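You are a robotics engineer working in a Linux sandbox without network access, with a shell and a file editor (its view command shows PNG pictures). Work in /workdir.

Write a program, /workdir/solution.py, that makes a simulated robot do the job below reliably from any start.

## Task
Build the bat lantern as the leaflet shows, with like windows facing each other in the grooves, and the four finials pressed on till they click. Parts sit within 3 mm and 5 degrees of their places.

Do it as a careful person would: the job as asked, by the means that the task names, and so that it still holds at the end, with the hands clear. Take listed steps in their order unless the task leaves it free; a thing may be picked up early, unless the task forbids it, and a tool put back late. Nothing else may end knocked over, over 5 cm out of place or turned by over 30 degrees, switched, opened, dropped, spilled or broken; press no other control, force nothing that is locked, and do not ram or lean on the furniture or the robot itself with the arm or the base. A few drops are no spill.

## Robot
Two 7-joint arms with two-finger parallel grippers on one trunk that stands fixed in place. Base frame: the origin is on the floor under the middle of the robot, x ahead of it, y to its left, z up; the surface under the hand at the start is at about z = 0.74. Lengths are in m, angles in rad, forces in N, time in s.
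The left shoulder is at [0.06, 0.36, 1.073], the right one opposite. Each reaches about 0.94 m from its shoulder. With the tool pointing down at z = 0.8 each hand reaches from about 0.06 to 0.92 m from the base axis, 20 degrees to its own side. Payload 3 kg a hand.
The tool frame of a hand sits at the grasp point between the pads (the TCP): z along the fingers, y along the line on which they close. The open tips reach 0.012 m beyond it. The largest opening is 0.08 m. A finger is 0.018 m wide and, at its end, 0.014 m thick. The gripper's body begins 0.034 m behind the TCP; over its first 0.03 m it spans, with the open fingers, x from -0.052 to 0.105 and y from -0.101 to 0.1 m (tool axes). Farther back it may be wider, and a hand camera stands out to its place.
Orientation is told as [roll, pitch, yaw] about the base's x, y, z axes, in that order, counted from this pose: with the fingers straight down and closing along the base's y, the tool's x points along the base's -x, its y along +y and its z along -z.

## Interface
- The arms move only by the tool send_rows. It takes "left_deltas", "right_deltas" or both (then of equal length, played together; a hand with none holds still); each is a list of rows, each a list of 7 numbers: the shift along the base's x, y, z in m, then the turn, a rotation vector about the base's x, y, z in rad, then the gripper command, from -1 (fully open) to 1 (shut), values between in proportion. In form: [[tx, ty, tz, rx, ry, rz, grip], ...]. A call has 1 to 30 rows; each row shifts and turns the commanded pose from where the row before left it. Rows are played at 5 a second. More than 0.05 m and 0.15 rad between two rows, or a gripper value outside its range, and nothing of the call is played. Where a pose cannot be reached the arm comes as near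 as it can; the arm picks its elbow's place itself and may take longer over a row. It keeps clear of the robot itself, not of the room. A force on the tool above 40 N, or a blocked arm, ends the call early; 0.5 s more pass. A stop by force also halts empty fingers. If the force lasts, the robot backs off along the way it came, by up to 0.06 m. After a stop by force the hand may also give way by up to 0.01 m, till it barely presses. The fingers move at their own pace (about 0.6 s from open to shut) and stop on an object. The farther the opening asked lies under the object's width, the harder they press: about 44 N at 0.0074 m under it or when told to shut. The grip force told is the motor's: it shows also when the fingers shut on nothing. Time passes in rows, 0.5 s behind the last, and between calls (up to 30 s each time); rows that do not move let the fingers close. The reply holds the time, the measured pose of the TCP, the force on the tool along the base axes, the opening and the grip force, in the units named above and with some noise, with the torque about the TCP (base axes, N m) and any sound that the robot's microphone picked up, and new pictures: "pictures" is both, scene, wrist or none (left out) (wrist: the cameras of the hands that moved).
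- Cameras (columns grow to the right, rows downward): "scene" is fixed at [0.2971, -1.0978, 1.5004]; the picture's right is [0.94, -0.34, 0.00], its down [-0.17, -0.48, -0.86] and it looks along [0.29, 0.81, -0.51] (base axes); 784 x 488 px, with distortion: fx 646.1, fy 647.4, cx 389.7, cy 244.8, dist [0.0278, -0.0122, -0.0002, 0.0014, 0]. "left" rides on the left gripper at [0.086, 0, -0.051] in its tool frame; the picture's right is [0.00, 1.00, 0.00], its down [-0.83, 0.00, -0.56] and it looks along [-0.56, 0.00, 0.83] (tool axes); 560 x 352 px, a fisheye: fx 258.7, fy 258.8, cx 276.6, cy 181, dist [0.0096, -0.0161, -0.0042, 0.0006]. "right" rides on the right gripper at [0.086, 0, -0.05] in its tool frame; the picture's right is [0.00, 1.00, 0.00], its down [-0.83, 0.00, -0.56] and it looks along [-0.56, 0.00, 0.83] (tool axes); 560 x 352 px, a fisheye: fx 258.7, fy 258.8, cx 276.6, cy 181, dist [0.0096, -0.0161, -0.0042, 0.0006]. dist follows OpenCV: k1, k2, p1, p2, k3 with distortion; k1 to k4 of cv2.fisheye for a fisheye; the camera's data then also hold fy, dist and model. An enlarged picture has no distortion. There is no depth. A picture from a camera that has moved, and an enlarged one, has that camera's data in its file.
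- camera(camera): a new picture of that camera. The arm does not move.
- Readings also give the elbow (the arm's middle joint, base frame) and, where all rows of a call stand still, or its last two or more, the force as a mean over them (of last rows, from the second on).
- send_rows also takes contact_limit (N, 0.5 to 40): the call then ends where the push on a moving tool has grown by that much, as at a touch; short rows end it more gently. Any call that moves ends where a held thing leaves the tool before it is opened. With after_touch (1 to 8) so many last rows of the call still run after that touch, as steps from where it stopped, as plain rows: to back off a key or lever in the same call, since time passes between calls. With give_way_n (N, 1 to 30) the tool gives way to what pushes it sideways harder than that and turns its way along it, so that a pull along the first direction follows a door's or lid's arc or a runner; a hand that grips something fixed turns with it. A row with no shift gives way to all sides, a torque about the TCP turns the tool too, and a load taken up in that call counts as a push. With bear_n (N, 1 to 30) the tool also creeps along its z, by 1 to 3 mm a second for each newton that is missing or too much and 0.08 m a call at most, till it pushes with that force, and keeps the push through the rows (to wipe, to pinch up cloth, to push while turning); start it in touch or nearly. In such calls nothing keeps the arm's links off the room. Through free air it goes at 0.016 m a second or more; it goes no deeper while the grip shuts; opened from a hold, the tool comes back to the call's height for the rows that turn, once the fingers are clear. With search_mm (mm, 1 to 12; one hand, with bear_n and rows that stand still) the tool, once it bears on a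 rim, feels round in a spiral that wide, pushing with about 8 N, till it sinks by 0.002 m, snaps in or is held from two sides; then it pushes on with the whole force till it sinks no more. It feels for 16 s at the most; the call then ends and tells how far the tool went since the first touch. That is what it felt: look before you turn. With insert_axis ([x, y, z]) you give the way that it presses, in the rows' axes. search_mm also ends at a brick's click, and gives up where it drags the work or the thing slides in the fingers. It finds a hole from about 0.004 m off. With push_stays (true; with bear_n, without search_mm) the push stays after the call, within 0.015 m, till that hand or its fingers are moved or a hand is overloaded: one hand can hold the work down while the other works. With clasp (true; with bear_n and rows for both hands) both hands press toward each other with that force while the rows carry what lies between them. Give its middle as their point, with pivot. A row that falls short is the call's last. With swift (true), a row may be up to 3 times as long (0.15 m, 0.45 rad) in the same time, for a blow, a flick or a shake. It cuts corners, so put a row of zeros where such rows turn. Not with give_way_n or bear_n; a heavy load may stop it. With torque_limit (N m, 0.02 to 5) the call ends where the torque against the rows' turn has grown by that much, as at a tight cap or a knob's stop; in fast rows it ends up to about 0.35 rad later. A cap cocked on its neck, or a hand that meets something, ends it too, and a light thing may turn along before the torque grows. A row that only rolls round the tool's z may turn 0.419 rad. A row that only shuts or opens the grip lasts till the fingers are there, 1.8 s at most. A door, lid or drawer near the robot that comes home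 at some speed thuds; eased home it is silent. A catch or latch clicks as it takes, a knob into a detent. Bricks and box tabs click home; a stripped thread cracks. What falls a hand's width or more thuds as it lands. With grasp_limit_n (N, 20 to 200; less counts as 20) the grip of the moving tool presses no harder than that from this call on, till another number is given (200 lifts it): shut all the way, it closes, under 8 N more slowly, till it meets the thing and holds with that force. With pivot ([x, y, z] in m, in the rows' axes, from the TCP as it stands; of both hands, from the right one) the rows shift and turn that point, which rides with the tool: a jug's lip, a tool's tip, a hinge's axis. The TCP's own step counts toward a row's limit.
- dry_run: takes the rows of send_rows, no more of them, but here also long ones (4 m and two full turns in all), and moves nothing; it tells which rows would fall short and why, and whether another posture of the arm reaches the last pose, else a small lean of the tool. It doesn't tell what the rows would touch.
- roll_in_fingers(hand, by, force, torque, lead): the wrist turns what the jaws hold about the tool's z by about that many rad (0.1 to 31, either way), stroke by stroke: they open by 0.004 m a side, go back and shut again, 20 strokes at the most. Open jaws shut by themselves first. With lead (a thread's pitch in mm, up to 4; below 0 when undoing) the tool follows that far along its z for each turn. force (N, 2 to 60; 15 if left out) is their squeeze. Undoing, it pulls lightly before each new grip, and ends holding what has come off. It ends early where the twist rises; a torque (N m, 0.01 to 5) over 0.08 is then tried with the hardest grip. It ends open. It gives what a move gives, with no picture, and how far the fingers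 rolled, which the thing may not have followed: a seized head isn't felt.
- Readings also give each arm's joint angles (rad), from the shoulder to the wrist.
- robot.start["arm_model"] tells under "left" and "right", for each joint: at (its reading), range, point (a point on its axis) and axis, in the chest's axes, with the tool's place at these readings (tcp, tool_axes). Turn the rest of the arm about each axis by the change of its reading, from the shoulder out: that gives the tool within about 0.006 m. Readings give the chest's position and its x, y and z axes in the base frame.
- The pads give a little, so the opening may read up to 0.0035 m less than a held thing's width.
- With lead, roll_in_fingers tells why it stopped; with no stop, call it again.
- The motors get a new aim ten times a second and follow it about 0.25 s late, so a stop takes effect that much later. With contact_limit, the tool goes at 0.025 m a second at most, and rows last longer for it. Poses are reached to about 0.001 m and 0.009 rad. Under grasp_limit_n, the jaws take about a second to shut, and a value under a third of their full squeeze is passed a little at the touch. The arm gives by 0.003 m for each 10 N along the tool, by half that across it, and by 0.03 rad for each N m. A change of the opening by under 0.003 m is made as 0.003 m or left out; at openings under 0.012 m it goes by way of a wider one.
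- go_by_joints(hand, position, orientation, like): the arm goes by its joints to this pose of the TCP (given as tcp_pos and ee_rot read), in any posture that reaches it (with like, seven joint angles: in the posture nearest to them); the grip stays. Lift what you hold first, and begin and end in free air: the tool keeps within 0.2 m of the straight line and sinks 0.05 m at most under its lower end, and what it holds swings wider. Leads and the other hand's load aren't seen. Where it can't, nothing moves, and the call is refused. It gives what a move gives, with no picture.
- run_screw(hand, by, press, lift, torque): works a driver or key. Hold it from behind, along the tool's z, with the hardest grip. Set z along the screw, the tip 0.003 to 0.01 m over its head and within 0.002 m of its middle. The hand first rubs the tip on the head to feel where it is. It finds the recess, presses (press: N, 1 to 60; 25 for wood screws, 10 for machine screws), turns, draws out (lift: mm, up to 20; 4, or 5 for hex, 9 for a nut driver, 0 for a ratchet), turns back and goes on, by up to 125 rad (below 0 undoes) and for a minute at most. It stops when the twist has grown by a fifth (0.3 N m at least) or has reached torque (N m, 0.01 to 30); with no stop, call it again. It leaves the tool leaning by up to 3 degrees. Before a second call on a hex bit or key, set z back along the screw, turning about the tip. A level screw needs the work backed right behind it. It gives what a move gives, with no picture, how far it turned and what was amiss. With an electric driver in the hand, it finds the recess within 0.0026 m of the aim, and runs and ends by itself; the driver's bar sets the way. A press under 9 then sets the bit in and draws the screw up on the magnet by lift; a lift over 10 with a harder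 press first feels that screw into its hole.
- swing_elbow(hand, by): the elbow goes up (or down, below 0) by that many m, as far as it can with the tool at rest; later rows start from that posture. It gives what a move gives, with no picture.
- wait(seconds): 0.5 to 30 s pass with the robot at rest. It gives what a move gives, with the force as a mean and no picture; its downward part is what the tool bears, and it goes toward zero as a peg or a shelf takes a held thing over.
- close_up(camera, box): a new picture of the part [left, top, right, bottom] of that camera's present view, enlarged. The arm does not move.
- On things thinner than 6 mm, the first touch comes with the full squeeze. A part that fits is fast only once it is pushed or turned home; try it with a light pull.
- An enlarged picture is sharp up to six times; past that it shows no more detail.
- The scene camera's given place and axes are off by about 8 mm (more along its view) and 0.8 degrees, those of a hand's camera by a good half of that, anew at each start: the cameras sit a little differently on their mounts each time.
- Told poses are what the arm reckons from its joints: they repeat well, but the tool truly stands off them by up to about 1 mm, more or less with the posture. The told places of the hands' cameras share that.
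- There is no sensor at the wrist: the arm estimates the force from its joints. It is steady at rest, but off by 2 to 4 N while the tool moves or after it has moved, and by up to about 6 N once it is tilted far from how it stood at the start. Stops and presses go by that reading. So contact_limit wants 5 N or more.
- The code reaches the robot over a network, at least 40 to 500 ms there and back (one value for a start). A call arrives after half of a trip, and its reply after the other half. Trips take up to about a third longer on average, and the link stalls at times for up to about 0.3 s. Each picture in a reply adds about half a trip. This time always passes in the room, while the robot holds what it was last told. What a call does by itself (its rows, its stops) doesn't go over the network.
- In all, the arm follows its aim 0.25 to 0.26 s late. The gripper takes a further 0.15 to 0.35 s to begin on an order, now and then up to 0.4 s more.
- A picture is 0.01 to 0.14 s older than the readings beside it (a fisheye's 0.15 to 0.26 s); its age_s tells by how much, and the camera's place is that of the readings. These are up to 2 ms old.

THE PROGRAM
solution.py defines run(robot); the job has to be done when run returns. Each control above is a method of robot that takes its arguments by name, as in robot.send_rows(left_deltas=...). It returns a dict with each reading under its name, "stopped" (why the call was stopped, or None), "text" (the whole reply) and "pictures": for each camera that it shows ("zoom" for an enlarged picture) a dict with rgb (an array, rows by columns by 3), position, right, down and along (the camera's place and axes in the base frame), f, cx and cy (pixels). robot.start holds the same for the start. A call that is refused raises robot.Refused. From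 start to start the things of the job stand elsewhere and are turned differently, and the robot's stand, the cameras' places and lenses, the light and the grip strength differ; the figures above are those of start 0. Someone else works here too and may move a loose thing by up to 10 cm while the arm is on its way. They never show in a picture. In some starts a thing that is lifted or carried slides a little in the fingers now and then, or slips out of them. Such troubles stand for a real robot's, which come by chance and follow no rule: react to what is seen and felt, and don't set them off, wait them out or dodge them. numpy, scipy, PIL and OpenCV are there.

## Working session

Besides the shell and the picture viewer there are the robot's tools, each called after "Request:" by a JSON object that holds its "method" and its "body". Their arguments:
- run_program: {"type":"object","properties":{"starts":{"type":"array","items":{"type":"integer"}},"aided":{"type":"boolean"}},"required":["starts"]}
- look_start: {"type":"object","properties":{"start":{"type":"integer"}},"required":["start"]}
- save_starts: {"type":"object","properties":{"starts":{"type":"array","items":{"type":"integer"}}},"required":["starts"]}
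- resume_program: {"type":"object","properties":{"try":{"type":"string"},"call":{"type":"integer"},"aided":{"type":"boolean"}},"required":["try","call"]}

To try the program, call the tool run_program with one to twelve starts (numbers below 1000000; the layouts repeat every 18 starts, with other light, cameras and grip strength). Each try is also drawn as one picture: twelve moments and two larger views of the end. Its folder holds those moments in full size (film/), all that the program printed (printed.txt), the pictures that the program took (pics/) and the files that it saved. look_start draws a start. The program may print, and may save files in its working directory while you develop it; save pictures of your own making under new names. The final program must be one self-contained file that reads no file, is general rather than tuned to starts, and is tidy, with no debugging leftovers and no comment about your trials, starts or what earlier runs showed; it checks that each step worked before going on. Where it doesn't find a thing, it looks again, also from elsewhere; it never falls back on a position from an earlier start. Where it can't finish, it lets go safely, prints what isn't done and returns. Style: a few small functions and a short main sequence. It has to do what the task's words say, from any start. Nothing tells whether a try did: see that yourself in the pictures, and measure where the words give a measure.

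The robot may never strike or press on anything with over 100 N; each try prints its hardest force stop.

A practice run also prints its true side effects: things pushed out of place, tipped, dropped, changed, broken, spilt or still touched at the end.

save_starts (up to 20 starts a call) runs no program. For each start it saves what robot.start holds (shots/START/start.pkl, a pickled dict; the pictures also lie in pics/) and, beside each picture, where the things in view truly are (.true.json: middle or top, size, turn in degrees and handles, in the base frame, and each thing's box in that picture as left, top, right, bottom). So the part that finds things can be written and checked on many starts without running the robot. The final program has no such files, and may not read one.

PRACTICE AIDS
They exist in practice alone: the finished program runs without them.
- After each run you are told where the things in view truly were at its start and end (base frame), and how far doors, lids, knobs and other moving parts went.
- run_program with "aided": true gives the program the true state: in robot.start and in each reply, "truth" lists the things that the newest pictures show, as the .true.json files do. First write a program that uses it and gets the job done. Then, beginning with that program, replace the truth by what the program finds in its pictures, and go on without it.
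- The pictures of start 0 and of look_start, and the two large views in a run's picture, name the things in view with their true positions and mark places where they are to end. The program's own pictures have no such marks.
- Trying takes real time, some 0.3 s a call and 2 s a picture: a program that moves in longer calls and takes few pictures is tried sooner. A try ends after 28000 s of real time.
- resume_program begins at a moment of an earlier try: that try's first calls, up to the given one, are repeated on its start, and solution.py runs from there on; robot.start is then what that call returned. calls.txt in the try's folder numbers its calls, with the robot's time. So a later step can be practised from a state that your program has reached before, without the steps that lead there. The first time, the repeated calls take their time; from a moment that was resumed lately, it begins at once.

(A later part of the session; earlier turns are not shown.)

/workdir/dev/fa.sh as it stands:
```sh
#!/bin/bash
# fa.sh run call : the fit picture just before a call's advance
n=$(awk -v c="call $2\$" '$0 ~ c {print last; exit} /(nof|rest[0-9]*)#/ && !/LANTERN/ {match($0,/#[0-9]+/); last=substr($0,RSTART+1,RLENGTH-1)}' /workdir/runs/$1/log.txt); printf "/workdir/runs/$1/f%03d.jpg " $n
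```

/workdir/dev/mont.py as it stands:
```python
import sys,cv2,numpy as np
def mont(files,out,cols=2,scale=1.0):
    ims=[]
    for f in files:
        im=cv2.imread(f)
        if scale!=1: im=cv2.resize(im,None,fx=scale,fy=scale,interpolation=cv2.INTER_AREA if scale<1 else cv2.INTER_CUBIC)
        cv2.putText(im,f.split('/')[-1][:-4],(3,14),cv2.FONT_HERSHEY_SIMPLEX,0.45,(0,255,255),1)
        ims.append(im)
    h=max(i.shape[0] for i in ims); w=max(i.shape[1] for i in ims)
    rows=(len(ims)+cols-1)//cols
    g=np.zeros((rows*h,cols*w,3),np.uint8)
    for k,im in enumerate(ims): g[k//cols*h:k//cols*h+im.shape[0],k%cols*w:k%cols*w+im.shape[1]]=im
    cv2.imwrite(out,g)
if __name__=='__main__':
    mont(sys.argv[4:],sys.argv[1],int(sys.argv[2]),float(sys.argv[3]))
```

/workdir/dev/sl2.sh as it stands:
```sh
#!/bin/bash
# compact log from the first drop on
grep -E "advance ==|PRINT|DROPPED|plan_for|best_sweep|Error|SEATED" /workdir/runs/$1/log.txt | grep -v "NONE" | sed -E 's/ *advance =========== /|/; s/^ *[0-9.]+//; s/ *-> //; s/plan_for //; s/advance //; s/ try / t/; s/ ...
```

Request:
{"method": "run_program", "body": {"starts": [68,69,70,71,72,73,74,75,76,77,78,79]}}

```text
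start 68: the program ran to its end; ended at 1148 s after 546 calls; force stops 0; side effects: none; picture: runs/021_start68/film.png
truly, at the start (base frame, m): lantern base middle [0.645, -0.008, 0.754], turned -90.0 degrees; pillar candle middle [0.522, 0.317, 0.775], turned 59.0 degrees; grooved post middle [0.635, 0.227, 0.804], turned -90.0 degrees; bat window middle [0.683, -0.158, 0.791], turned -90.0 degrees; grooved post middle [0.635, 0.157, 0.804], turned -90.0 degrees; bat window middle [0.754, -0.158, 0.791], turned -90.0 degrees; grooved post middle [0.71, 0.227, 0.804], turned -90.0 degrees; star window middle [0.683, -0.268, 0.791], turned -90.0 degrees; grooved post middle [0.71, 0.157, 0.804], turned -90.0 degrees; star window middle [0.754, -0.268, 0.791], turned -90.0 degrees; top frame middle [0.584, -0.158, 0.758], turned -90.0 degrees; lantern roof middle [0.54, -0.285, 0.771], turned -125.0 degrees; finial middle [0.736, 0.191, 0.753], turned 60.0 degrees; finial middle [0.709, 0.088, 0.753], turned 1.0 degrees; finial middle [0.711, 0.322, 0.753], turned -23.0 degrees; finial middle [0.64, 0.098, 0.753], turned -38.0 degrees
truly, at the end (base frame, m): lantern base middle [0.645, -0.008, 0.754], turned -90.0 degrees; pillar candle middle [0.645, -0.008, 0.785], turned 55.0 degrees; grooved post middle [0.605, -0.047, 0.811], turned -90.0 degrees; grooved post middle [0.685, -0.048, 0.811], turned -90.0 degrees; bat window middle [0.605, -0.007, 0.807], turned -90.0 degrees; grooved post middle [0.605, 0.033, 0.811], turned -90.0 degrees; star window middle [0.645, 0.033, 0.807], turned 180.0 degrees; grooved post middle [0.685, 0.032, 0.811], turned 180.0 degrees; star window middle [0.645, -0.048, 0.807], turned 180.0 degrees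; top frame middle [0.645, -0.008, 0.857], turned -90.0 degrees; lantern roof middle [0.645, -0.008, 0.879], turned -180.0 degrees; finial middle [0.605, 0.033, 0.871], turned 29.0 degrees; finial middle [0.685, -0.048, 0.871], turned 7.0 degrees; finial middle [0.685, 0.032, 0.871], turned -169.0 degrees; finial middle [0.605, -0.047, 0.871], turned 84.0 degrees
the candle is not where it was seen
the finial has moved
The lantern is built.

start 69: the program ran to its end; ended at 862 s after 456 calls; force stops 0; side effects: none; picture: runs/021_start69/film.png
truly, at the start (base frame, m): lantern base middle [0.712, -0.013, 0.754], turned -89.0 degrees; pillar candle middle [0.743, 0.274, 0.775], turned -67.0 degrees; grooved post middle [0.699, 0.222, 0.804], turned -89.0 degrees; bat window middle [0.753, -0.162, 0.791], turned -89.0 degrees; grooved post middle [0.7, 0.152, 0.804], turned -89.0 degrees; bat window middle [0.824, -0.161, 0.791], turned -89.0 degrees; grooved post middle [0.774, 0.223, 0.804], turned -89.0 degrees; star window middle [0.755, -0.272, 0.791], turned -89.0 degrees; grooved post middle [0.775, 0.153, 0.804], turned -89.0 degrees; star window middle [0.825, -0.271, 0.791], turned -89.0 degrees; top frame middle [0.654, -0.164, 0.758], turned -89.0 degrees; lantern roof middle [0.589, -0.335, 0.771], turned -104.0 degrees; finial middle [0.831, 0.175, 0.753], turned 57.0 degrees; finial middle [0.577, 0.318, 0.753], turned 8.0 degrees; finial middle [0.623, 0.255, 0.753], turned -18.0 degrees; finial middle [0.628, 0.299, 0.753], turned 43.0 degrees
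truly, at the end (base frame, m): lantern base middle [0.713, -0.012, 0.754], turned -89.0 degrees; pillar candle middle [0.713, -0.013, 0.785], turned 7.0 degrees; grooved post middle [0.673, -0.053, 0.811], turned -89.0 degrees; bat window middle [0.753, -0.012, 0.807], turned -89.0 degrees; grooved post middle [0.753, -0.052, 0.811], turned -89.0 degrees; bat window middle [0.673, -0.013, 0.807], turned -89.0 degrees; grooved post middle [0.672, 0.027, 0.811], turned -89.0 degrees; star window middle [0.712, 0.028, 0.807], turned -179.0 degrees; grooved post middle [0.752, 0.028, 0.811], turned -179.0 degrees; star window middle [0.713, -0.052, 0.807], turned -179.0 degrees; top frame middle [0.712, -0.013, 0.857], turned -89.0 degrees; lantern roof middle [0.712, -0.013, 0.879], turned -89.0 degrees; finial middle [0.753, -0.052, 0.871], turned 105.0 degrees; finial middle [0.752, 0.028, 0.871], turned 56.0 degrees; finial middle [0.673, -0.053, 0.871], turned 80.0 degrees; finial middle [0.672, 0.027, 0.871], turned -27.0 degrees
The lantern is built.

start 70: the program ran to its end; ended at 1084 s after 564 calls; force stops 0; side effects: none; picture: runs/021_start70/film.png
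truly, at the start (base frame, m): lantern base middle [0.66, -0.13, 0.754], turned -90.0 degrees; pillar candle middle [0.477, -0.064, 0.755], turned 89.0 degrees; grooved post middle [0.65, 0.105, 0.804], turned -90.0 degrees; bat window middle [0.699, -0.28, 0.791], turned -90.0 degrees; grooved post middle [0.65, 0.035, 0.804], turned -90.0 degrees; bat window middle [0.769, -0.28, 0.791], turned -90.0 degrees; grooved post middle [0.725, 0.105, 0.804], turned -90.0 degrees; star window middle [0.699, -0.39, 0.791], turned -90.0 degrees; grooved post middle [0.725, 0.035, 0.804], turned -90.0 degrees; star window middle [0.769, -0.39, 0.791], turned -90.0 degrees; top frame middle [0.6, -0.28, 0.758], turned -90.0 degrees; lantern roof middle [0.627, -0.447, 0.771], turned -127.0 degrees; finial middle [0.805, -0.045, 0.753], turned 52.0 degrees; finial middle [0.727, -0.037, 0.753], turned 19.0 degrees; finial middle [0.665, 0.222, 0.753], turned -85.0 degrees; finial middle [0.538, -0.173, 0.753], turned 21.0 degrees
truly, at the end (base frame, m): lantern base middle [0.66, -0.127, 0.754], turned -90.0 degrees; pillar candle middle [0.66, -0.127, 0.785], turned -162.0 degrees; grooved post middle [0.62, -0.167, 0.811], turned -89.0 degrees; bat window middle [0.7, -0.127, 0.807], turned -90.0 degrees; grooved post middle [0.7, -0.167, 0.811], turned -89.0 degrees; bat window middle [0.62, -0.128, 0.807], turned -90.0 degrees; grooved post middle [0.619, -0.087, 0.811], turned -90.0 degrees; star window middle [0.659, -0.087, 0.807], turned -180.0 degrees; grooved post middle [0.7, -0.087, 0.811], turned 0.0 degrees; star window middle [0.66, -0.167, 0.807], turned -180.0 degrees; top frame middle [0.66, -0.127, 0.857], turned -89.0 degrees; lantern roof middle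 [0.66, -0.127, 0.88], turned -179.0 degrees; finial middle [0.7, -0.167, 0.871], turned -76.0 degrees; finial middle [0.62, -0.168, 0.871], turned -76.0 degrees; finial middle [0.619, -0.087, 0.871], turned 42.0 degrees; finial middle [0.7, -0.086, 0.871], turned 102.0 degrees
the finial is not where it was seen
The lantern is built.

start 71: the program ran to its end; ended at 1148 s after 531 calls; force stops 0; side effects: none; picture: runs/021_start71/film.png
truly, at the start (base frame, m): lantern base middle [0.66, -0.011, 0.754], turned -92.0 degrees; pillar candle middle [0.782, -0.086, 0.775], turned -68.0 degrees; grooved post middle [0.656, 0.224, 0.804], turned -92.0 degrees; bat window middle [0.695, -0.162, 0.791], turned -92.0 degrees; grooved post middle [0.655, 0.154, 0.804], turned -92.0 degrees; bat window middle [0.765, -0.164, 0.791], turned -92.0 degrees; grooved post middle [0.731, 0.222, 0.804], turned -92.0 degrees; star window middle [0.692, -0.272, 0.791], turned -92.0 degrees; grooved post middle [0.73, 0.152, 0.804], turned -92.0 degrees; star window middle [0.762, -0.274, 0.791], turned -92.0 degrees; top frame middle [0.596, -0.16, 0.758], turned -92.0 degrees; lantern roof middle [0.523, -0.342, 0.771], turned 142.0 degrees; finial middle [0.686, 0.144, 0.753], turned -15.0 degrees; finial middle [0.515, 0.204, 0.747], turned 97.0 degrees; finial middle [0.791, 0.047, 0.753], turned -84.0 degrees; finial middle [0.567, 0.036, 0.753], turned 45.0 degrees
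truly, at the end (base frame, m): lantern base middle [0.661, -0.011, 0.754], turned -92.0 degrees; pillar candle middle [0.661, -0.011, 0.785], turned 102.0 degrees; grooved post middle [0.62, -0.05, 0.811], turned -92.0 degrees; bat window middle [0.701, -0.012, 0.807], turned -92.0 degrees; grooved post middle [0.7, -0.052, 0.811], turned -91.0 degrees; bat window middle [0.621, -0.01, 0.807], turned -92.0 degrees; grooved post middle [0.622, 0.03, 0.811], turned -93.0 degrees; star window middle [0.662, 0.029, 0.807], turned 179.0 degrees; grooved post middle [0.702, 0.028, 0.811], turned 178.0 degrees; star window middle [0.66, -0.051, 0.807], turned 178.0 degrees; top frame middle [0.661, -0.011, 0.857], turned -91.0 degrees; lantern roof middle [0.661, -0.011, 0.879], turned 89.0 degrees; finial middle [0.62, -0.05, 0.871], turned 13.0 degrees; finial middle [0.622, 0.03, 0.871], turned 74.0 degrees; finial middle [0.702, 0.028, 0.872], turned -103.0 degrees; finial middle [0.7, -0.052, 0.871], turned -48.0 degrees
the finial is not where it was seen
The lantern is built.

start 72: the program ran to its end; ended at 1589 s after 655 calls; force stops 0; side effects: none; picture: runs/021_start72/film.png
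truly, at the start (base frame, m): lantern base middle [0.66, -0.03, 0.754], turned -90.0 degrees; pillar candle middle [0.524, 0.041, 0.775], turned -52.0 degrees; grooved post middle [0.65, 0.205, 0.804], turned -90.0 degrees; bat window middle [0.7, -0.18, 0.791], turned -90.0 degrees; grooved post middle [0.65, 0.135, 0.804], turned -90.0 degrees; bat window middle [0.77, -0.18, 0.791], turned -90.0 degrees; grooved post middle [0.725, 0.205, 0.804], turned -90.0 degrees; star window middle [0.7, -0.29, 0.791], turned -90.0 degrees; grooved post middle [0.725, 0.135, 0.804], turned -90.0 degrees; star window middle [0.77, -0.29, 0.791], turned -90.0 degrees; top frame middle [0.6, -0.18, 0.758], turned -90.0 degrees; lantern roof middle [0.735, -0.401, 0.77], turned -38.0 degrees; finial middle [0.736, 0.24, 0.753], turned 7.0 degrees; finial middle [0.78, 0.047, 0.753], turned -26.0 degrees; finial middle [0.758, 0.131, 0.753], turned -10.0 degrees; finial middle [0.614, 0.181, 0.753], turned -15.0 degrees
truly, at the end (base frame, m): lantern base middle [0.66, -0.029, 0.754], turned -90.0 degrees; pillar candle middle [0.66, -0.029, 0.785], turned -42.0 degrees; grooved post middle [0.62, -0.069, 0.811], turned -90.0 degrees; bat window middle [0.699, -0.029, 0.807], turned -90.0 degrees; grooved post middle [0.699, -0.069, 0.811], turned -90.0 degrees; bat window middle [0.62, -0.03, 0.807], turned -90.0 degrees; grooved post middle [0.62, 0.011, 0.811], turned -88.0 degrees; star window middle [0.659, 0.011, 0.807], turned -180.0 degrees; grooved post middle [0.7, 0.011, 0.811], turned -180.0 degrees; star window middle [0.752, -0.094, 0.747], turned 144.0 degrees; top frame middle [0.6, -0.18, 0.758], turned -90.0 degrees; lantern roof middle [0.735, -0.402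, 0.77], turned -38.0 degrees; finial middle [0.736, 0.24, 0.753], turned 7.0 degrees; finial middle [0.469, 0.132, 0.751], turned 110.0 degrees; finial middle [0.758, 0.131, 0.753], turned -10.0 degrees; finial middle [0.613, 0.181, 0.753], turned -15.0 degrees
the star window slipped out of the fingers
there is no way to get at the star window
there is no way to get at the star window
there is no way to get at the star window
there is no way to get at the star window
there is no way to get at the star window
there is no way to get at the star window
there is no way to get at the star window
Not done: star window, top frame, finial, finial, finial, finial, roof

start 73: the program ran to its end; ended at 1005 s after 498 calls; force stops 0; side effects: none; picture: runs/021_start73/film.png
truly, at the start (base frame, m): lantern base middle [0.66, -0.08, 0.754], turned -90.0 degrees; pillar candle middle [0.683, 0.043, 0.775], turned 108.0 degrees; grooved post middle [0.65, 0.155, 0.804], turned -90.0 degrees; bat window middle [0.699, -0.23, 0.791], turned -90.0 degrees; grooved post middle [0.65, 0.085, 0.804], turned -90.0 degrees; bat window middle [0.769, -0.23, 0.791], turned -90.0 degrees; grooved post middle [0.725, 0.155, 0.804], turned -90.0 degrees; star window middle [0.699, -0.34, 0.791], turned -90.0 degrees; grooved post middle [0.725, 0.085, 0.804], turned -90.0 degrees; star window middle [0.769, -0.34, 0.791], turned -90.0 degrees; top frame middle [0.6, -0.23, 0.758], turned -90.0 degrees; lantern roof middle [0.526, -0.382, 0.771], turned -5.0 degrees; finial middle [0.705, 0.24, 0.753], turned 38.0 degrees; finial middle [0.648, 0.221, 0.753], turned -49.0 degrees; finial middle [0.505, -0.094, 0.747], turned 125.0 degrees; finial middle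 [0.776, -0.121, 0.753], turned -59.0 degrees
truly, at the end (base frame, m): lantern base middle [0.66, -0.08, 0.754], turned -90.0 degrees; pillar candle middle [0.661, -0.08, 0.785], turned 25.0 degrees; grooved post middle [0.62, -0.119, 0.811], turned -90.0 degrees; bat window middle [0.7, -0.08, 0.807], turned -91.0 degrees; grooved post middle [0.7, -0.12, 0.811], turned -90.0 degrees; bat window middle [0.62, -0.08, 0.807], turned -91.0 degrees; grooved post middle [0.62, -0.039, 0.811], turned -90.0 degrees; star window middle [0.661, -0.04, 0.807], turned 179.0 degrees; grooved post middle [0.701, -0.04, 0.811], turned 180.0 degrees; star window middle [0.66, -0.12, 0.807], turned 179.0 degrees; top frame middle [0.66, -0.079, 0.857], turned -90.0 degrees; lantern roof middle [0.66, -0.079, 0.879], turned -1.0 degrees; finial middle [0.62, -0.119, 0.871], turned 79.0 degrees; finial middle [0.62, -0.039, 0.871], turned 80.0 degrees; finial middle [0.7, -0.12, 0.871], turned -163.0 degrees; finial middle [0.701, -0.04, 0.871], turned 27.0 degrees
the finial is not where it was seen
the finial has moved
The lantern is built.

start 74: the program ran to its end; ended at 1068 s after 513 calls; force stops 0; side effects: none; picture: runs/021_start74/film.png
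truly, at the start (base frame, m): lantern base middle [0.657, -0.065, 0.754], turned -97.0 degrees; pillar candle middle [0.563, 0.003, 0.775], turned 70.0 degrees; grooved post middle [0.678, 0.169, 0.804], turned -97.0 degrees; bat window middle [0.676, -0.219, 0.791], turned -97.0 degrees; grooved post middle [0.669, 0.1, 0.804], turned -97.0 degrees; bat window middle [0.746, -0.228, 0.791], turned -97.0 degrees; grooved post middle [0.752, 0.16, 0.804], turned -97.0 degrees; star window middle [0.662, -0.328, 0.791], turned -97.0 degrees; grooved post middle [0.743, 0.09, 0.804], turned -97.0 degrees; star window middle [0.732, -0.337, 0.791], turned -97.0 degrees; top frame middle [0.578, -0.206, 0.758], turned -97.0 degrees; lantern roof middle [0.71, -0.44, 0.771], turned 115.0 degrees; finial middle [0.704, 0.056, 0.753], turned 22.0 degrees; finial middle [0.663, 0.018, 0.753], turned -44.0 degrees; finial middle [0.776, 0.022, 0.753], turned 34.0 degrees; finial middle [0.754, -0.156, 0.753], turned 41.0 degrees
truly, at the end (base frame, m): lantern base middle [0.659, -0.065, 0.754], turned -97.0 degrees; pillar candle middle [0.659, -0.064, 0.785], turned 72.0 degrees; grooved post middle [0.614, -0.099, 0.811], turned -98.0 degrees; bat window middle [0.699, -0.069, 0.807], turned -97.0 degrees; grooved post middle [0.693, -0.109, 0.811], turned -98.0 degrees; bat window middle [0.619, -0.059, 0.807], turned -97.0 degrees; grooved post middle [0.624, -0.02, 0.811], turned -97.0 degrees; star window middle [0.664, -0.025, 0.807], turned 173.0 degrees; grooved post middle [0.703, -0.03, 0.811], turned 172.0 degrees; star window middle [0.654, -0.104, 0.807], turned 173.0 degrees; top frame middle [0.659, -0.065, 0.857], turned -97.0 degrees; lantern roof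 middle [0.659, -0.064, 0.879], turned -8.0 degrees; finial middle [0.703, -0.03, 0.871], turned -104.0 degrees; finial middle [0.624, -0.02, 0.871], turned 101.0 degrees; finial middle [0.614, -0.099, 0.871], turned 98.0 degrees; finial middle [0.693, -0.109, 0.871], turned 89.0 degrees
The lantern is built.

start 75: the program ran to its end; ended at 1457 s after 879 calls; force stops 0; side effects: none; picture: runs/021_start75/film.png
truly, at the start (base frame, m): lantern base middle [0.76, 0.07, 0.754], turned -90.0 degrees; pillar candle middle [0.871, 0.336, 0.775], turned 145.0 degrees; grooved post middle [0.75, 0.305, 0.804], turned -90.0 degrees; bat window middle [0.799, -0.08, 0.791], turned -90.0 degrees; grooved post middle [0.75, 0.235, 0.804], turned -90.0 degrees; bat window middle [0.869, -0.08, 0.791], turned -90.0 degrees; grooved post middle [0.825, 0.305, 0.804], turned -90.0 degrees; star window middle [0.799, -0.19, 0.791], turned -90.0 degrees; grooved post middle [0.825, 0.235, 0.804], turned -90.0 degrees; star window middle [0.869, -0.19, 0.791], turned -90.0 degrees; top frame middle [0.7, -0.08, 0.758], turned -90.0 degrees; lantern roof middle [0.803, -0.288, 0.771], turned -126.0 degrees; finial middle [0.816, 0.272, 0.753], turned 58.0 degrees; finial middle [0.61, 0.278, 0.747], turned 103.0 degrees; finial middle [0.642, 0.339, 0.753], turned 7.0 degrees; finial middle [0.772, 0.27, 0.753], turned 23.0 degrees
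truly, at the end (base frame, m): lantern base middle [0.761, 0.07, 0.754], turned -90.0 degrees; grooved post middle [0.721, 0.029, 0.811], turned -90.0 degrees; bat window middle [0.801, 0.07, 0.807], turned -90.0 degrees; grooved post middle [0.801, 0.03, 0.811], turned -90.0 degrees; bat window middle [0.721, 0.07, 0.807], turned -90.0 degrees; grooved post middle [0.721, 0.11, 0.811], turned -90.0 degrees; star window middle [0.761, 0.11, 0.807], turned 0.0 degrees; grooved post middle [0.801, 0.11, 0.811], turned -178.0 degrees; star window middle [0.761, 0.029, 0.807], turned 0.0 degrees; top frame middle [0.761, 0.07, 0.857], turned -90.0 degrees; lantern roof middle [0.761, 0.07, 0.88], turned -90.0 degrees; finial middle [0.801, 0.11, 0.871], turned -81.0 degrees; finial middle [0.801, 0.03, 0.871], turned 173.0 degrees; finial middle [0.721, 0.029, 0.871], turned -60.0 degrees; finial middle [0.721, 0.11, 0.871], turned -104.0 degrees
the right arm did not arrive: it fell short
the fingers met something beside the finial
the finial is not between the fingers
the roof slipped out of the fingers
the roof is not where it was seen
what was found is not the roof
what was found is not the roof
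what was found is not the roof
what was found is not the roof
what was found is not the roof
what was found is not the roof
the roof slipped out of the fingers
what was found is not the roof
the roof slipped out of the fingers
what was found is not the roof
The lantern is built.

start 76: the program ran to its end; ended at 974 s after 512 calls; force stops 0; side effects: none; picture: runs/021_start76/film.png
truly, at the start (base frame, m): lantern base middle [0.66, -0.08, 0.754], turned -90.0 degrees; pillar candle middle [0.54, 0.054, 0.775], turned 58.0 degrees; grooved post middle [0.65, 0.155, 0.804], turned -90.0 degrees; bat window middle [0.699, -0.23, 0.791], turned -90.0 degrees; grooved post middle [0.65, 0.085, 0.804], turned -90.0 degrees; bat window middle [0.769, -0.23, 0.791], turned -90.0 degrees; grooved post middle [0.725, 0.155, 0.804], turned -90.0 degrees; star window middle [0.699, -0.34, 0.791], turned -90.0 degrees; grooved post middle [0.725, 0.085, 0.804], turned -90.0 degrees; star window middle [0.769, -0.34, 0.791], turned -90.0 degrees; top frame middle [0.6, -0.23, 0.758], turned -90.0 degrees; lantern roof middle [0.638, -0.37, 0.771], turned -172.0 degrees; finial middle [0.812, 0.046, 0.753], turned -37.0 degrees; finial middle [0.685, 0.307, 0.747], turned 111.0 degrees; finial middle [0.528, -0.018, 0.753], turned 54.0 degrees; finial middle [0.703, 0.227, 0.753], turned 18.0 degrees
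truly, at the end (base frame, m): lantern base middle [0.66, -0.078, 0.754], turned -90.0 degrees; grooved post middle [0.62, -0.118, 0.811], turned -90.0 degrees; grooved post middle [0.7, -0.119, 0.811], turned -90.0 degrees; bat window middle [0.62, -0.078, 0.807], turned -91.0 degrees; grooved post middle [0.62, -0.038, 0.811], turned -90.0 degrees; star window middle [0.66, -0.039, 0.807], turned 180.0 degrees; grooved post middle [0.7, -0.039, 0.811], turned 180.0 degrees; star window middle [0.66, -0.118, 0.807], turned 179.0 degrees; top frame middle [0.66, -0.079, 0.857], turned -90.0 degrees; lantern roof middle [0.66, -0.078, 0.879], turned 179.0 degrees; finial middle [0.7, -0.039, 0.871], turned -10.0 degrees; finial middle [0.62, -0.118, 0.871], turned -129.0 degrees; finial middle [0.7, -0.119, 0.871], turned -53.0 degrees; finial middle [0.62, -0.038, 0.871], turned 73.0 degrees
the finial slipped out of the fingers
the finial is not where it was seen
the finial is not where it was seen
The lantern is built.

start 77: the program ran to its end; ended at 1005 s after 465 calls; force stops 0; side effects: none; picture: runs/021_start77/film.png
truly, at the start (base frame, m): lantern base middle [0.696, 0.019, 0.754], turned -90.0 degrees; pillar candle middle [0.603, 0.396, 0.772], turned 5.0 degrees; grooved post middle [0.686, 0.254, 0.804], turned -90.0 degrees; bat window middle [0.736, -0.131, 0.791], turned -90.0 degrees; grooved post middle [0.686, 0.184, 0.804], turned -90.0 degrees; bat window middle [0.807, -0.131, 0.791], turned -90.0 degrees; grooved post middle [0.761, 0.254, 0.804], turned -90.0 degrees; star window middle [0.736, -0.241, 0.791], turned -90.0 degrees; grooved post middle [0.761, 0.184, 0.804], turned -90.0 degrees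; star window middle [0.807, -0.241, 0.791], turned -90.0 degrees; top frame middle [0.637, -0.132, 0.758], turned -90.0 degrees; lantern roof middle [0.64, -0.333, 0.771], turned -54.0 degrees; finial middle [0.797, 0.171, 0.753], turned -49.0 degrees; finial middle [0.603, 0.27, 0.753], turned 61.0 degrees; finial middle [0.669, 0.358, 0.753], turned -7.0 degrees
truly, at the end (base frame, m): lantern base middle [0.697, 0.018, 0.754], turned -90.0 degrees; pillar candle middle [0.697, 0.018, 0.785], turned 56.0 degrees; grooved post middle [0.657, -0.022, 0.811], turned -90.0 degrees; bat window middle [0.737, 0.019, 0.807], turned -90.0 degrees; grooved post middle [0.737, -0.021, 0.811], turned -90.0 degrees; bat window middle [0.657, 0.018, 0.807], turned -90.0 degrees; grooved post middle [0.657, 0.058, 0.811], turned -89.0 degrees; star window middle [0.696, 0.058, 0.807], turned -180.0 degrees; grooved post middle [0.737, 0.059, 0.811], turned 180.0 degrees; star window middle [0.698, -0.022, 0.807], turned -180.0 degrees; top frame middle [0.697, 0.019, 0.857], turned -90.0 degrees; lantern roof middle [0.697, 0.018, 0.879], turned -89.0 degrees; finial middle [0.737, -0.021, 0.871], turned -24.0 degrees; finial middle [0.657, 0.058, 0.871], turned -26.0 degrees; finial middle [0.737, 0.059, 0.871], turned 62.0 degrees; finial middle [0.657, -0.022, 0.871], turned 80.0 degrees
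The lantern is built.

start 78: the program ran to its end; ended at 1033 s after 543 calls; force stops 1, the hardest at 40 N; side effects: none; picture: runs/021_start78/film.png
truly, at the start (base frame, m): lantern base middle [0.626, 0.048, 0.754], turned -93.0 degrees; pillar candle middle [0.683, 0.339, 0.775], turned -109.0 degrees; grooved post middle [0.626, 0.283, 0.804], turned -93.0 degrees; bat window middle [0.658, -0.104, 0.791], turned -93.0 degrees; grooved post middle [0.623, 0.213, 0.804], turned -93.0 degrees; bat window middle [0.728, -0.107, 0.791], turned -93.0 degrees; grooved post middle [0.701, 0.28, 0.804], turned -93.0 degrees; star window middle [0.653, -0.214, 0.791], turned -93.0 degrees; grooved post middle [0.698, 0.21, 0.804], turned -93.0 degrees; star window middle [0.723, -0.217, 0.791], turned -93.0 degrees; top frame middle [0.559, -0.099, 0.758], turned -93.0 degrees; lantern roof middle [0.513, -0.221, 0.771], turned -110.0 degrees; finial middle [0.547, 0.038, 0.753], turned 48.0 degrees; finial middle [0.748, 0.276, 0.753], turned -108.0 degrees; finial middle [0.512, 0.041, 0.753], turned -44.0 degrees; finial middle [0.594, 0.358, 0.753], turned 4.0 degrees
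truly, at the end (base frame, m): lantern base middle [0.626, 0.048, 0.754], turned -93.0 degrees; pillar candle middle [0.626, 0.048, 0.785], turned -26.0 degrees; grooved post middle [0.584, 0.01, 0.811], turned -92.0 degrees; bat window middle [0.665, 0.046, 0.807], turned -93.0 degrees; grooved post middle [0.664, 0.006, 0.811], turned -92.0 degrees; bat window middle [0.585, 0.05, 0.807], turned -93.0 degrees; grooved post middle [0.587, 0.09, 0.811], turned -92.0 degrees; star window middle [0.628, 0.088, 0.807], turned 178.0 degrees; grooved post middle [0.667, 0.086, 0.811], turned 177.0 degrees; star window middle [0.624, 0.008, 0.807], turned 177.0 degrees; top frame middle [0.626, 0.048, 0.857], turned -93.0 degrees; lantern roof middle [0.626, 0.048, 0.879], turned 178.0 degrees; finial middle [0.664, 0.006, 0.871], turned -73.0 degrees; finial middle [0.584, 0.01, 0.871], turned -80.0 degrees; finial middle [0.667, 0.086, 0.871], turned 73.0 degrees; finial middle [0.587, 0.09, 0.871], turned -62.0 degrees
The lantern is built.

start 79: the program ran to its end; ended at 1169 s after 519 calls; force stops 0; side effects: none; picture: runs/021_start79/film.png
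truly, at the start (base frame, m): lantern base middle [0.654, -0.01, 0.754], turned -87.0 degrees; pillar candle middle [0.651, 0.101, 0.775], turned -6.0 degrees; grooved post middle [0.633, 0.224, 0.804], turned -87.0 degrees; bat window middle [0.702, -0.158, 0.791], turned -87.0 degrees; grooved post middle [0.636, 0.154, 0.804], turned -87.0 degrees; bat window middle [0.772, -0.154, 0.791], turned -87.0 degrees; grooved post middle [0.708, 0.228, 0.804], turned -87.0 degrees; star window middle [0.707, -0.268, 0.791], turned -87.0 degrees; grooved post middle [0.711, 0.158, 0.804], turned -87.0 degrees; star window middle [0.775, -0.264, 0.791], turned -87.0 degrees; top frame middle [0.601, -0.163, 0.758], turned -87.0 degrees; lantern roof middle [0.671, -0.374, 0.771], turned -126.0 degrees; finial middle [0.687, 0.272, 0.753], turned 72.0 degrees; finial middle [0.735, 0.085, 0.753], turned -1.0 degrees; finial middle [0.672, 0.324, 0.753], turned -45.0 degrees; finial middle [0.764, 0.309, 0.753], turned 13.0 degrees
truly, at the end (base frame, m): lantern base middle [0.655, -0.013, 0.754], turned -92.0 degrees; grooved post middle [0.613, -0.052, 0.811], turned -93.0 degrees; grooved post middle [0.693, -0.054, 0.811], turned -91.0 degrees; bat window middle [0.615, -0.012, 0.807], turned 88.0 degrees; grooved post middle [0.615, 0.028, 0.811], turned -92.0 degrees; star window middle [0.656, 0.027, 0.807], turned 179.0 degrees; grooved post middle [0.695, 0.026, 0.811], turned 178.0 degrees; star window middle [0.653, -0.053, 0.807], turned 179.0 degrees; top frame middle [0.654, -0.013, 0.857], turned -92.0 degrees; lantern roof middle [0.655, -0.013, 0.879], turned 178.0 degrees; finial middle [0.613, -0.052, 0.871], turned -11.0 degrees; finial middle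 [0.693, -0.054, 0.871], turned 7.0 degrees; finial middle [0.615, 0.028, 0.871], turned 13.0 degrees; finial middle [0.695, 0.026, 0.871], turned 99.0 degrees
the bat window has moved
the finial is not where it was seen
the finial slipped out of the fingers
The lantern is built.
```

```bash
cd /workdir; dev/sl2.sh 021_start72 200 | head -50; grep -n "slipped" -B12 -A14 runs/021_start72/log.txt | cut -c1-220
```

```text
star w #9 t1 c249 star w w3 right 89/0>0/0 seat cost 2.3 goal [661, -70, 762]  ! the star w slipped out of the fingers 
star w #9 t2 c261 
star w #9 t3 c276 
star w #9 t8 c276 best_sweep right [669, -138, 773] pull [31, 31, 0] 
star w #9 t9 c289 
star w #9 t10 c302 best_sweep right [725, -162, 755] pull [30, 52, 0] 
star w #9 t11 c316 
star w #9 t12 c340 best_sweep right [723, -152, 758] pull [30, 52, 0] 
star w #9 t13 c355 
star w #9 t14 c368 best_sweep right [725, -141, 758] pull [26, 15, 0] 
star w #9 t15 c383 
star w #9 t16 c396 best_sweep right [705, -129, 757] pull [29, 7, 0] 
star w #9 t17 c410 
star w #9 t18 c423 best_sweep right [801, -44, 757] pull [-15, -26, 0] 
star w #9 t19 c437 
star w #9 t20 c452 best_sweep right [749, -90, 759] pull [-15, -26, 0] 
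star w #9 t21 c467 
star w #9 t22 c480  ! there is no way to get at the star w 
star w #9 t23 c482 
star w #9 t24 c495  ! there is no way to get at the star w 
star w #9 t25 c497 
star w #9 t26 c510  ! there is no way to get at the star w 
star w #9 t27 c512 
star w #9 t28 c525 best_sweep right [772, -24, 755] pull [-0, -30, 0] 
star w #9 t29 c540 
star w #9 t30 c553  ! there is no way to get at the star w 
star w #9 t31 c555 
star w #9 t32 c568  ! there is no way to get at the star w 
star w #9 t33 c570 
star w #9 t34 c583  ! there is no way to get at the star w 
star w #9 t35 c585 
star w #9 t36 c598 best_sweep right [735, -104, 760] pull [-7, -29, 0] 
star w #9 t37 c612 
star w #9 t38 c625  ! there is no way to get at the star w 
star w #9 t39 c627 
star w #9 t40 c640 best_sweep right [744, -110, 760] pull [-15, -26, 0]  ! Not done: star w, top frame, finial, finial, finial, finial, roof 
209- 519.9       play r {} err [0.3, -0.8, -2.7] [0.0, 0.0, 0.0] z 892.2 F [-2.6, -0.6, -0.3] w 0.0125 
210- 519.9    nof#120 LANTERN sh 0.91 (0.92/2735) moved [-0.07, 0.18, 0.17] [0.05, 0.03, -0.0] at [660.7, -30.0, 745.9] rpy[0.1, 0.0, 0.1] 
211- 519.9    nof#121 LANTERN sh 0.94 (0.94/2706) moved [0.36, 0.42, 0.0] [0.01, -0.0, 0.08] at [661.1, -29.6, 745.9] rpy[0.1, 0.0, 0.2] 
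212- 519.9    nof#122 STAR sh 0.85 (0.93/100 0.83/401) moved [0.05, -0.78, -0.46] [-0.52, -0.26, 0.4] at [660.6, 9.4, 761.8] rpy[-0.5, -0.3, 0.3] 
213- 519.9   -> advance SEATED
214- 519.9 advance =========== star window #9 try 1 call 249
215- 519.9   -> plan_for star window w3 right 89/0>0/0 seat cost 2.3 goal [661.0, -70.0, 762.0]
216- 530.4    nof#123 LANTERN sh 0.92 (0.92/3055) moved [0.3, 0.32, -0.12] [-0.0, -0.0, 0.06] at [661.0, -29.7, 745.8] rpy[0.1, 0.0, 0.1] 
217- 530.4    nof#124 STAR sh 0.82 (0.86/316 0.80/591) moved [3.01, -3.16, -1.01] [-0.86, -0.58, 0.01] at [772.6, -294.0, 744.7] rpy[-0.6, 0.9, 90.0] 
218- 538.3       play r {'contact_limit': 7} err [-0.17, 0.1, 0.04] [-0.07, -0.0, -0.07] z 828.8 F [-3.3, 0.6, 1.5] w 0.0125 
219- 542.7   -> pick w 0.0026
220- 546.3       TEXT ['heard: thud']
221: 546.3 PRINT the star window slipped out of the fingers
222- 549.1 advance =========== star window #9 try 2 call 261
223- 549.1 search ['star window']
224- 553.4    nof#125 LANTERN sh 0.92 (0.92/3055) moved [0.4, 0.32, -0.12] [-0.0, -0.0, 0.06] at [661.1, -29.7, 745.8] rpy[0.0, 0.0, 0.1] 
225- 553.4    rest1#126 STAR sh 0.27 (0.27/730 0.26/445) moved [0.0, 0.0, 0.0] [0.0, 0.0, 0.0] at [701.1, -150.4, 758.0] rpy[1.3, -4.2, 17.9] 
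226- 553.4    nof#127 LANTERN sh 0.92 (0.92/3055) moved [0.43, 0.32, -0.15] [-0.0, -0.0, 0.06] at [661.1, -29.7, 745.8] rpy[0.1, 0.0, 0.1] 
227- 553.4    rest18#128 STAR sh 0.85 (0.85/613 -) moved [0.0, 0.0, 0.0] [0.0, 0.0, 0.0] at [720.4, -138.1, 753.7] rpy[89.8, -14.6, 153.7] 
228- 572.0    nof#129 STAR sh 0.80 (0.84/592 0.78/717) moved [0.75, -0.57, -2.74] [0.53, -0.0, -0.1] at [720.2, -138.8, 753.2] rpy[89.3, -14.9, 153.7] 
229- 572.0    fit#130 STAR sh 0.80 (0.84/592 0.77/717) moved [0.0, -0.0, -0.04] [0.01, -0.03, 0.0] at [720.2, -138.8, 753.1] rpy[89.3, -14.8, 153.8] 
230- 572.0    fit#131 STAR sh 0.67 (0.68/594 0.68/718) moved [-0.01, -0.12, 0.27] [0.17, 0.15, -0.03] at [760.2, -58.3, 754.5] rpy[-90.8, -15.1, 153.7] 
231- 572.0    fit#132 STAR sh 0.80 (0.83/592 0.78/717) moved [0.0, 0.0, -0.03] [0.0, -0.01, 0.0] at [720.2, -138.8, 753.1] rpy[89.3, -14.8, 153.7] 
232- 572.0    fit#133 STAR sh 0.66 (0.68/594 0.66/718) moved [-0.01, -0.13, 0.3] [0.2, 0.1, -0.04] at [760.2, -58.3, 754.5] rpy[-90.8, -15.0, 153.7] 
233- 572.0    fit#134 STAR sh 0.80 (0.84/592 0.78/717) moved [0.0, 0.0, -0.03] [-0.0, -0.02, 0.0] at [720.2, -138.8, 753.1] rpy[89.3, -14.8, 153.8] 
234- 572.0    fit#135 STAR sh 0.66 (0.68/594 0.66/718) moved [-0.01, -0.13, 0.29] [0.19, 0.11, -0.04] at [760.2, -58.3, 754.5] rpy[-90.8, -15.0, 153.7] 
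235- 572.0 advance =========== star window #9 try 3 call 276
```

```bash
cd /workdir; grep -n "exceed\|above\|40" runs/021_start78/log.txt | grep play | grep -v "contact_limit" | cut -c1-250; grep -n "LANTERN" runs/021_start79/log.txt | awk '{print $1,$2,$3,$(NF-5),$(NF-4),$(NF-3),$NF}' | awk 'NR%3==1' | head -40
```

```text
44: 74.6 nof#37 [655.3, -9.1, 746.1] 2.9]
51: 107.1 nof#43 [655.3, -9.4, 746.5] 2.9]
63: 143.0 nof#50 [654.8, -10.1, 745.7] 2.8]
73: 173.7 nof#54 [653.2, -11.1, 745.7] -0.5]
90: 231.0 nof#60 [651.6, -12.3, 745.7] -1.2]
100: 253.2 nof#65 [652.8, -12.4, 746.8] -1.1]
117: 308.8 nof#71 [653.0, -12.9, 746.0] -1.7]
124: 324.9 nof#75 [654.0, -12.9, 747.0] -1.5]
138: 358.5 nof#81 [653.2, -12.7, 746.4] -1.9]
148: 388.2 nof#86 [655.0, -13.1, 745.8] -1.5]
160: 414.4 nof#92 [654.0, -13.5, 745.7] -1.5]
174: 459.7 nof#98 [655.4, -12.9, 745.8] -1.5]
186: 485.6 nof#104 [654.0, -13.4, 745.8] -1.5]
197: 512.7 nof#109 [654.2, -13.4, 745.7] -1.6]
212: 544.8 nof#116 [653.9, -13.1, 745.7] -1.6]
227: 589.3 nof#123 [653.9, -12.8, 745.8] -1.5]
237: 615.3 nof#128 [654.1, -13.1, 745.9] -1.6]
256: 662.5 nof#138 [654.5, -12.7, 746.5] -1.4]
275: 723.7 nof#146 [653.7, -13.2, 746.1] -1.2]
293: 797.7 nof#154 [653.9, -13.2, 746.1] -1.2]
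304: 816.8 nof#159 [654.1, -12.9, 746.0] -1.6]
327: 885.1 nof#168 [655.0, -11.8, 746.5] -1.2]
346: 971.8 nof#178 [655.1, -12.0, 746.4] -1.1]
365:1030.8 nof#186 LANTERN [654.2, -12.9, 745.9] -1.3]
384:1099.7 nof#194 LANTERN [654.6, -12.9, 746.2] -1.5]
395:1120.3 nof#199 LANTERN [654.5, -13.2, 745.8] -1.5]
410:1160.8 nof#206 LANTERN [654.3, -12.5, 746.2] -1.5]
```

```bash
cd /workdir; sed -n 44,102p runs/021_start79/log.txt | cut -c1-200; grep -n "play" runs/021_start78/log.txt | grep -v "touch" | awk 'length>135' | cut -c1-250 | head -20
```

```text
  74.6    nof#37 LANTERN sh 0.99 (0.99/846) moved [0.99, 0.47, 0.07] [-0.0, -0.02, 0.02] at [655.3, -9.1, 746.1] rpy[-0.0, -0.0, 2.9] 
  74.6    rest13#38 CANDLE sh 0.90 (0.89/238 0.92/216) moved [0.0, 0.0, 0.0] [0.0, 0.0, 0.0] at [651.0, 101.0, 746.6] rpy[-0.1, -0.2, 2.3] 
  88.0    nof#39 LANTERN sh 0.99 (0.99/838) moved [-0.63, -0.7, -0.12] [-0.0, -0.01, -0.15] at [653.7, -10.3, 745.9] rpy[-0.0, -0.0, 2.7] 
  88.0    rest3#40 ROOF sh 0.81 (0.83/522 0.80/481) moved [0.0, 0.0, 0.0] [0.0, 0.0, 0.0] at [670.9, -368.4, 747.2] rpy[5.4, -7.0, 53.7] 
  88.0 search ['finial', 'finial', 'finial', 'finial']
  94.7    nof#41 LANTERN sh 0.99 (0.99/838) moved [-0.75, -0.27, 0.42] [-0.01, -0.01, -0.15] at [653.5, -9.8, 746.4] rpy[-0.0, -0.0, 2.7] 
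  94.7    rest13#42 FINIAL sh 0.83 (0.84/250 0.76/39) moved [0.0, 0.0, 0.0] [0.0, 0.0, 0.0] at [735.7, 76.5, 752.4] rpy[-27.3, 88.3, 63.5] 
 107.1    nof#43 LANTERN sh 0.99 (0.99/846) moved [1.02, 0.16, 0.45] [0.0, -0.02, 0.03] at [655.3, -9.4, 746.5] rpy[0.0, -0.0, 2.9] 
 107.1    rest13#44 FINIAL sh 0.92 (0.94/164 0.87/49) moved [0.0, 0.0, 0.0] [0.0, 0.0, 0.0] at [762.4, 320.0, 752.5] rpy[-34.3, 86.7, -113.6] 
 107.1    nof#45 LANTERN sh 0.99 (0.99/846) moved [0.73, -0.02, 0.72] [0.0, -0.02, 0.03] at [655.0, -9.6, 746.7] rpy[0.0, -0.0, 2.9] 
 107.1    rest13#46 FINIAL sh 0.86 (0.87/169 0.82/64) moved [0.0, 0.0, 0.0] [0.0, 0.0, 0.0] at [697.3, 269.3, 753.7] rpy[72.0, 87.2, -124.6] 
 107.1    nof#47 LANTERN sh 0.99 (0.99/846) moved [0.85, 0.05, 0.53] [0.0, -0.01, 0.04] at [655.1, -9.5, 746.5] rpy[0.0, -0.0, 2.9] 
 107.1    rest13#48 FINIAL sh 0.79 (0.79/254 0.84/66) moved [0.0, 0.0, 0.0] [0.0, 0.0, 0.0] at [664.2, 316.7, 753.1] rpy[-24.7, 88.0, 19.8] 
 107.1   -> advance SEATED
 107.1 advance =========== candle #1 try 1 call 58
 107.1   -> plan_for candle w30 right 62/-15>32/-14 seat cost 2.9 goal [654.0, -10.0, 756.0]
 128.0    nof#49 CANDLE sh 0.81 (0.79/220) moved [0.55, -0.0, 0.84] [1.05, -0.35, -1.29] at [651.9, 100.9, 746.6] rpy[0.9, -0.6, 1.0] 
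 136.3       play r {'contact_limit': 7} err [0.22, 0.1, 0.0] [0.02, 0.07, -0.21] z 779.4 F [-1.9, 0.2, -0.8] w 0.0401 
 140.7   -> pick w 0.0291
 143.0    nof#50 LANTERN sh 0.99 (0.99/652) moved [0.47, -0.51, -0.03] [0.01, -0.05, 0.01] at [654.8, -10.1, 745.7] rpy[0.0, -0.1, 2.8] 
 143.0    nof#51 LANTERN sh 0.99 (0.99/754) moved [-0.77, 0.05, 0.1] [-0.01, -0.0, -0.14] at [654.0, -10.0, 745.8] rpy[0.0, -0.1, 2.7] 
 143.0    nof#52 CANDLE sh 0.78 (0.81/184 0.76/58) moved [-1.39, -0.85, 0.85] [-1.55, 3.19, 0.05] at [653.8, -10.5, 787.8] rpy[0.2, 3.3, 33.4] 
 143.0   -> aim goal [654.7, -10.1, 755.7] rpy[0.0, 0.0, 32.8] hold [9.3, 0.0, 31.2] rpy[-179.5, -18.5, 179.9]
 151.0       play r {'contact_limit': 7} err [-0.3, 0.1, 12.32] [-0.03, 0.05, -0.06] z 794.1 F [-1.5, 0.2, -0.4] w 0.0291 stopped in row 7 touchan
 168.4       TEXT ['the right tool went since the first touch: [-0.0016, -0.0005, -0.0044]']
 168.4       play r {'bear_n': 10, 'insert_axis': [0, 0, -1], 'search_mm': 3} err  z 789.3 F [5.2, -1.2, 7.0] w 0.0291 
 170.4       play r {'contact_limit': 7} err [0.2, 0.0, 7.61] [0.23, 0.14, 0.72] z 789.4 F [0.7, 0.7, 3.0] w 0.0291 stopped in row 5 touchan
 170.4   -> push_in True off [-1.76, -0.25, 1.16] [-0.41, 0.08, -0.6]
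 173.7    nof#53 LANTERN sh 0.98 (0.98/624) moved [-1.16, -1.3, -0.03] [0.02, -0.06, -3.17] at [653.6, -11.4, 745.7] rpy[0.0, -0.1, -0.3] 
 173.7    nof#54 LANTERN sh 0.97 (0.97/735) moved [-0.36, 0.34, 0.02] [-0.01, -0.0, -0.15] at [653.2, -11.1, 745.7] rpy[0.0, -0.1, -0.5] 
 173.7    nof#55 CANDLE sh 0.92 (0.91/163 0.93/122) moved [-2.14, -0.96, 0.42] [-0.06, 0.3, 1.14] at [652.6, -11.1, 756.1] rpy[-0.0, 0.3, 4.0] 
 173.7   -> advance SEATED
 173.7 advance =========== post #2 try 1 call 80
 173.7   -> plan_for post w18 left 2/0>0/0 seat cost 2.3 goal [693.0, -52.0, 752.0]
 186.6    nof#56 POST sh 0.91 (0.91/471) moved [0.65, 0.06, 0.74] [-0.01, 0.06, -0.06] at [635.8, 154.7, 746.5] rpy[-0.0, 0.1, 2.7] 
 193.0       play l {'contact_limit': 7} err [-0.22, 0.31, -0.15] [-0.0, 0.09, -0.14] z 838.1 F [-0.3, 2.6, 1.4] w 0.0279 
 197.3   -> pick w 0.0179
 200.5    nof#57 LANTERN sh 0.98 (0.98/742) moved [-1.23, 0.56, -0.09] [-0.05, -0.05, -0.19] at [652.4, -10.8, 745.7] rpy[-0.0, -0.1, -0.5] 
 200.5    nof#58 LANTERN sh 0.90 (0.90/911) moved [1.74, 0.51, 0.67] [0.0, -0.01, 0.13] at [654.1, -10.3, 746.3] rpy[-0.0, -0.1, -0.4] 
 200.5    nof#59 POST sh 0.93 (0.94/485 0.93/638) moved [-1.05, -0.37, 0.71] [-0.23, 0.07, -0.17] at [692.6, -52.1, 787.5] rpy[-0.2, 0.1, -0.4] 
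 200.5   -> aim goal [692.0, -51.2, 752.2] rpy[0.0, 0.0, -0.5] hold [0.8, -0.4, 91.6] rpy[179.8, -0.1, -179.8]
 207.3       play l {'contact_limit': 7} err [-0.1, -0.1, 15.15] [0.0, 0.0, 0.0] z 852.5 F [-0.9, 2.4, -0.9] w 0.0179 stopped in row 9 touchan
 225.4       TEXT ['the left tool went since the first touch: [0.0018, -0.0011, -0.0013]']
 225.4       play l {'bear_n': 10, 'insert_axis': [0, 0, -1], 'search_mm': 3} err  z 843.3 F [0.6, 3.6, 8.7] w 0.0179 
 227.5       play l {'contact_limit': 7} err [-0.9, -0.7, 6.15] [-0.11, 0.12, 0.92] z 843.5 F [1.7, 1.0, 2.1] w 0.0179 stopped in row 6 touchan
 227.5   -> push_in True off [1.43, -2.04, -0.3] [0.06, -0.22, -0.06]
 231.0    nof#60 LANTERN sh 0.95 (0.95/703) moved [-0.74, -1.51, -0.07] [-0.11, -0.05, -0.73] at [651.6, -12.3, 745.7] rpy[-0.1, -0.1, -1.2] 
 231.0    nof#61 LANTERN sh 0.96 (0.96/843) moved [1.52, 0.51, 0.69] [0.01, -0.01, 0.11] at [653.1, -11.8, 746.4] rpy[-0.1, -0.1, -1.1] 
 231.0    nof#62 POST sh 0.94 (0.96/470 0.93/725) moved [-1.39, -2.3, 0.73] [-0.06, 0.01, 0.07] at [690.6, -53.5, 752.9] rpy[-0.1, 0.0, -0.4] 
 231.0   -> advance SEATED
 231.0 advance =========== post #3 try 1 call 100
 231.0   -> plan_for post w18 left 2/0>-91/0 seat cost 2.4 goal [692.0, 27.0, 752.0]
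 238.1    nof#63 POST sh 0.93 (0.93/470) moved [0.49, -0.15, 0.82] [0.0, 0.08, -0.05] at [710.5, 158.0, 746.6] rpy[0.0, 0.1, 2.7] 
 244.7       play l {'contact_limit': 7} err [0.16, -0.13, 0.14] [-0.13, 0.18, -0.03] z 838.4 F [-1.7, 0.6, 1.0] w 0.0277 
 249.1   -> pick w 0.0179
 253.2    nof#64 LANTERN sh 0.95 (0.95/772) moved [0.63, 0.93, -0.04] [-0.02, -0.09, -0.04] at [652.3, -11.4, 745.7] rpy[-0.0, -0.1, -1.3] 
 253.2    nof#65 LANTERN sh 0.96 (0.96/1570) moved [0.53, -1.02, 1.05] [-0.03, -0.0, 0.2] at [652.8, -12.4, 746.8] rpy[-0.0, -0.1, -1.1] 
 253.2    nof#66 POST sh 0.89 (0.89/485 0.88/624) moved [0.23, 0.21, 1.11] [-0.21, -0.14, -0.4] at [693.0, 27.1, 787.4] rpy[0.0, -0.3, -91.2] 
 253.2   -> aim goal [693.1, 27.7, 752.2] rpy[0.0, 0.0, -91.3] hold [0.4, 0.2, 91.5] rpy[-179.9, 0.2, -179.6]
82: 196.5       play r {'contact_limit': 7} err [0.29, 0.39, 5.69] [-0.07, 0.08, -0.23] z 754.4 F [0.6, 2.5, 0.4] w 0.0136 stopped in row 6 passed its limit at 40 N (the readings are 
```

```bash
cd /workdir; R=runs/021_start72; python3 dev/mont.py /tmp/m.jpg 2 0.7 $R/f129.jpg $(dev/fa.sh 021_start72 302) $(dev/fa.sh 021_start72 340) $(dev/fa.sh 021_start72 368) $(dev/fa.sh 021_start72 423) $(dev/fa.sh 021_start72 480) $(dev/fa.sh 021_start72 553) $(dev/fa.sh 021_start72 625)
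```

```text
(no output)
```

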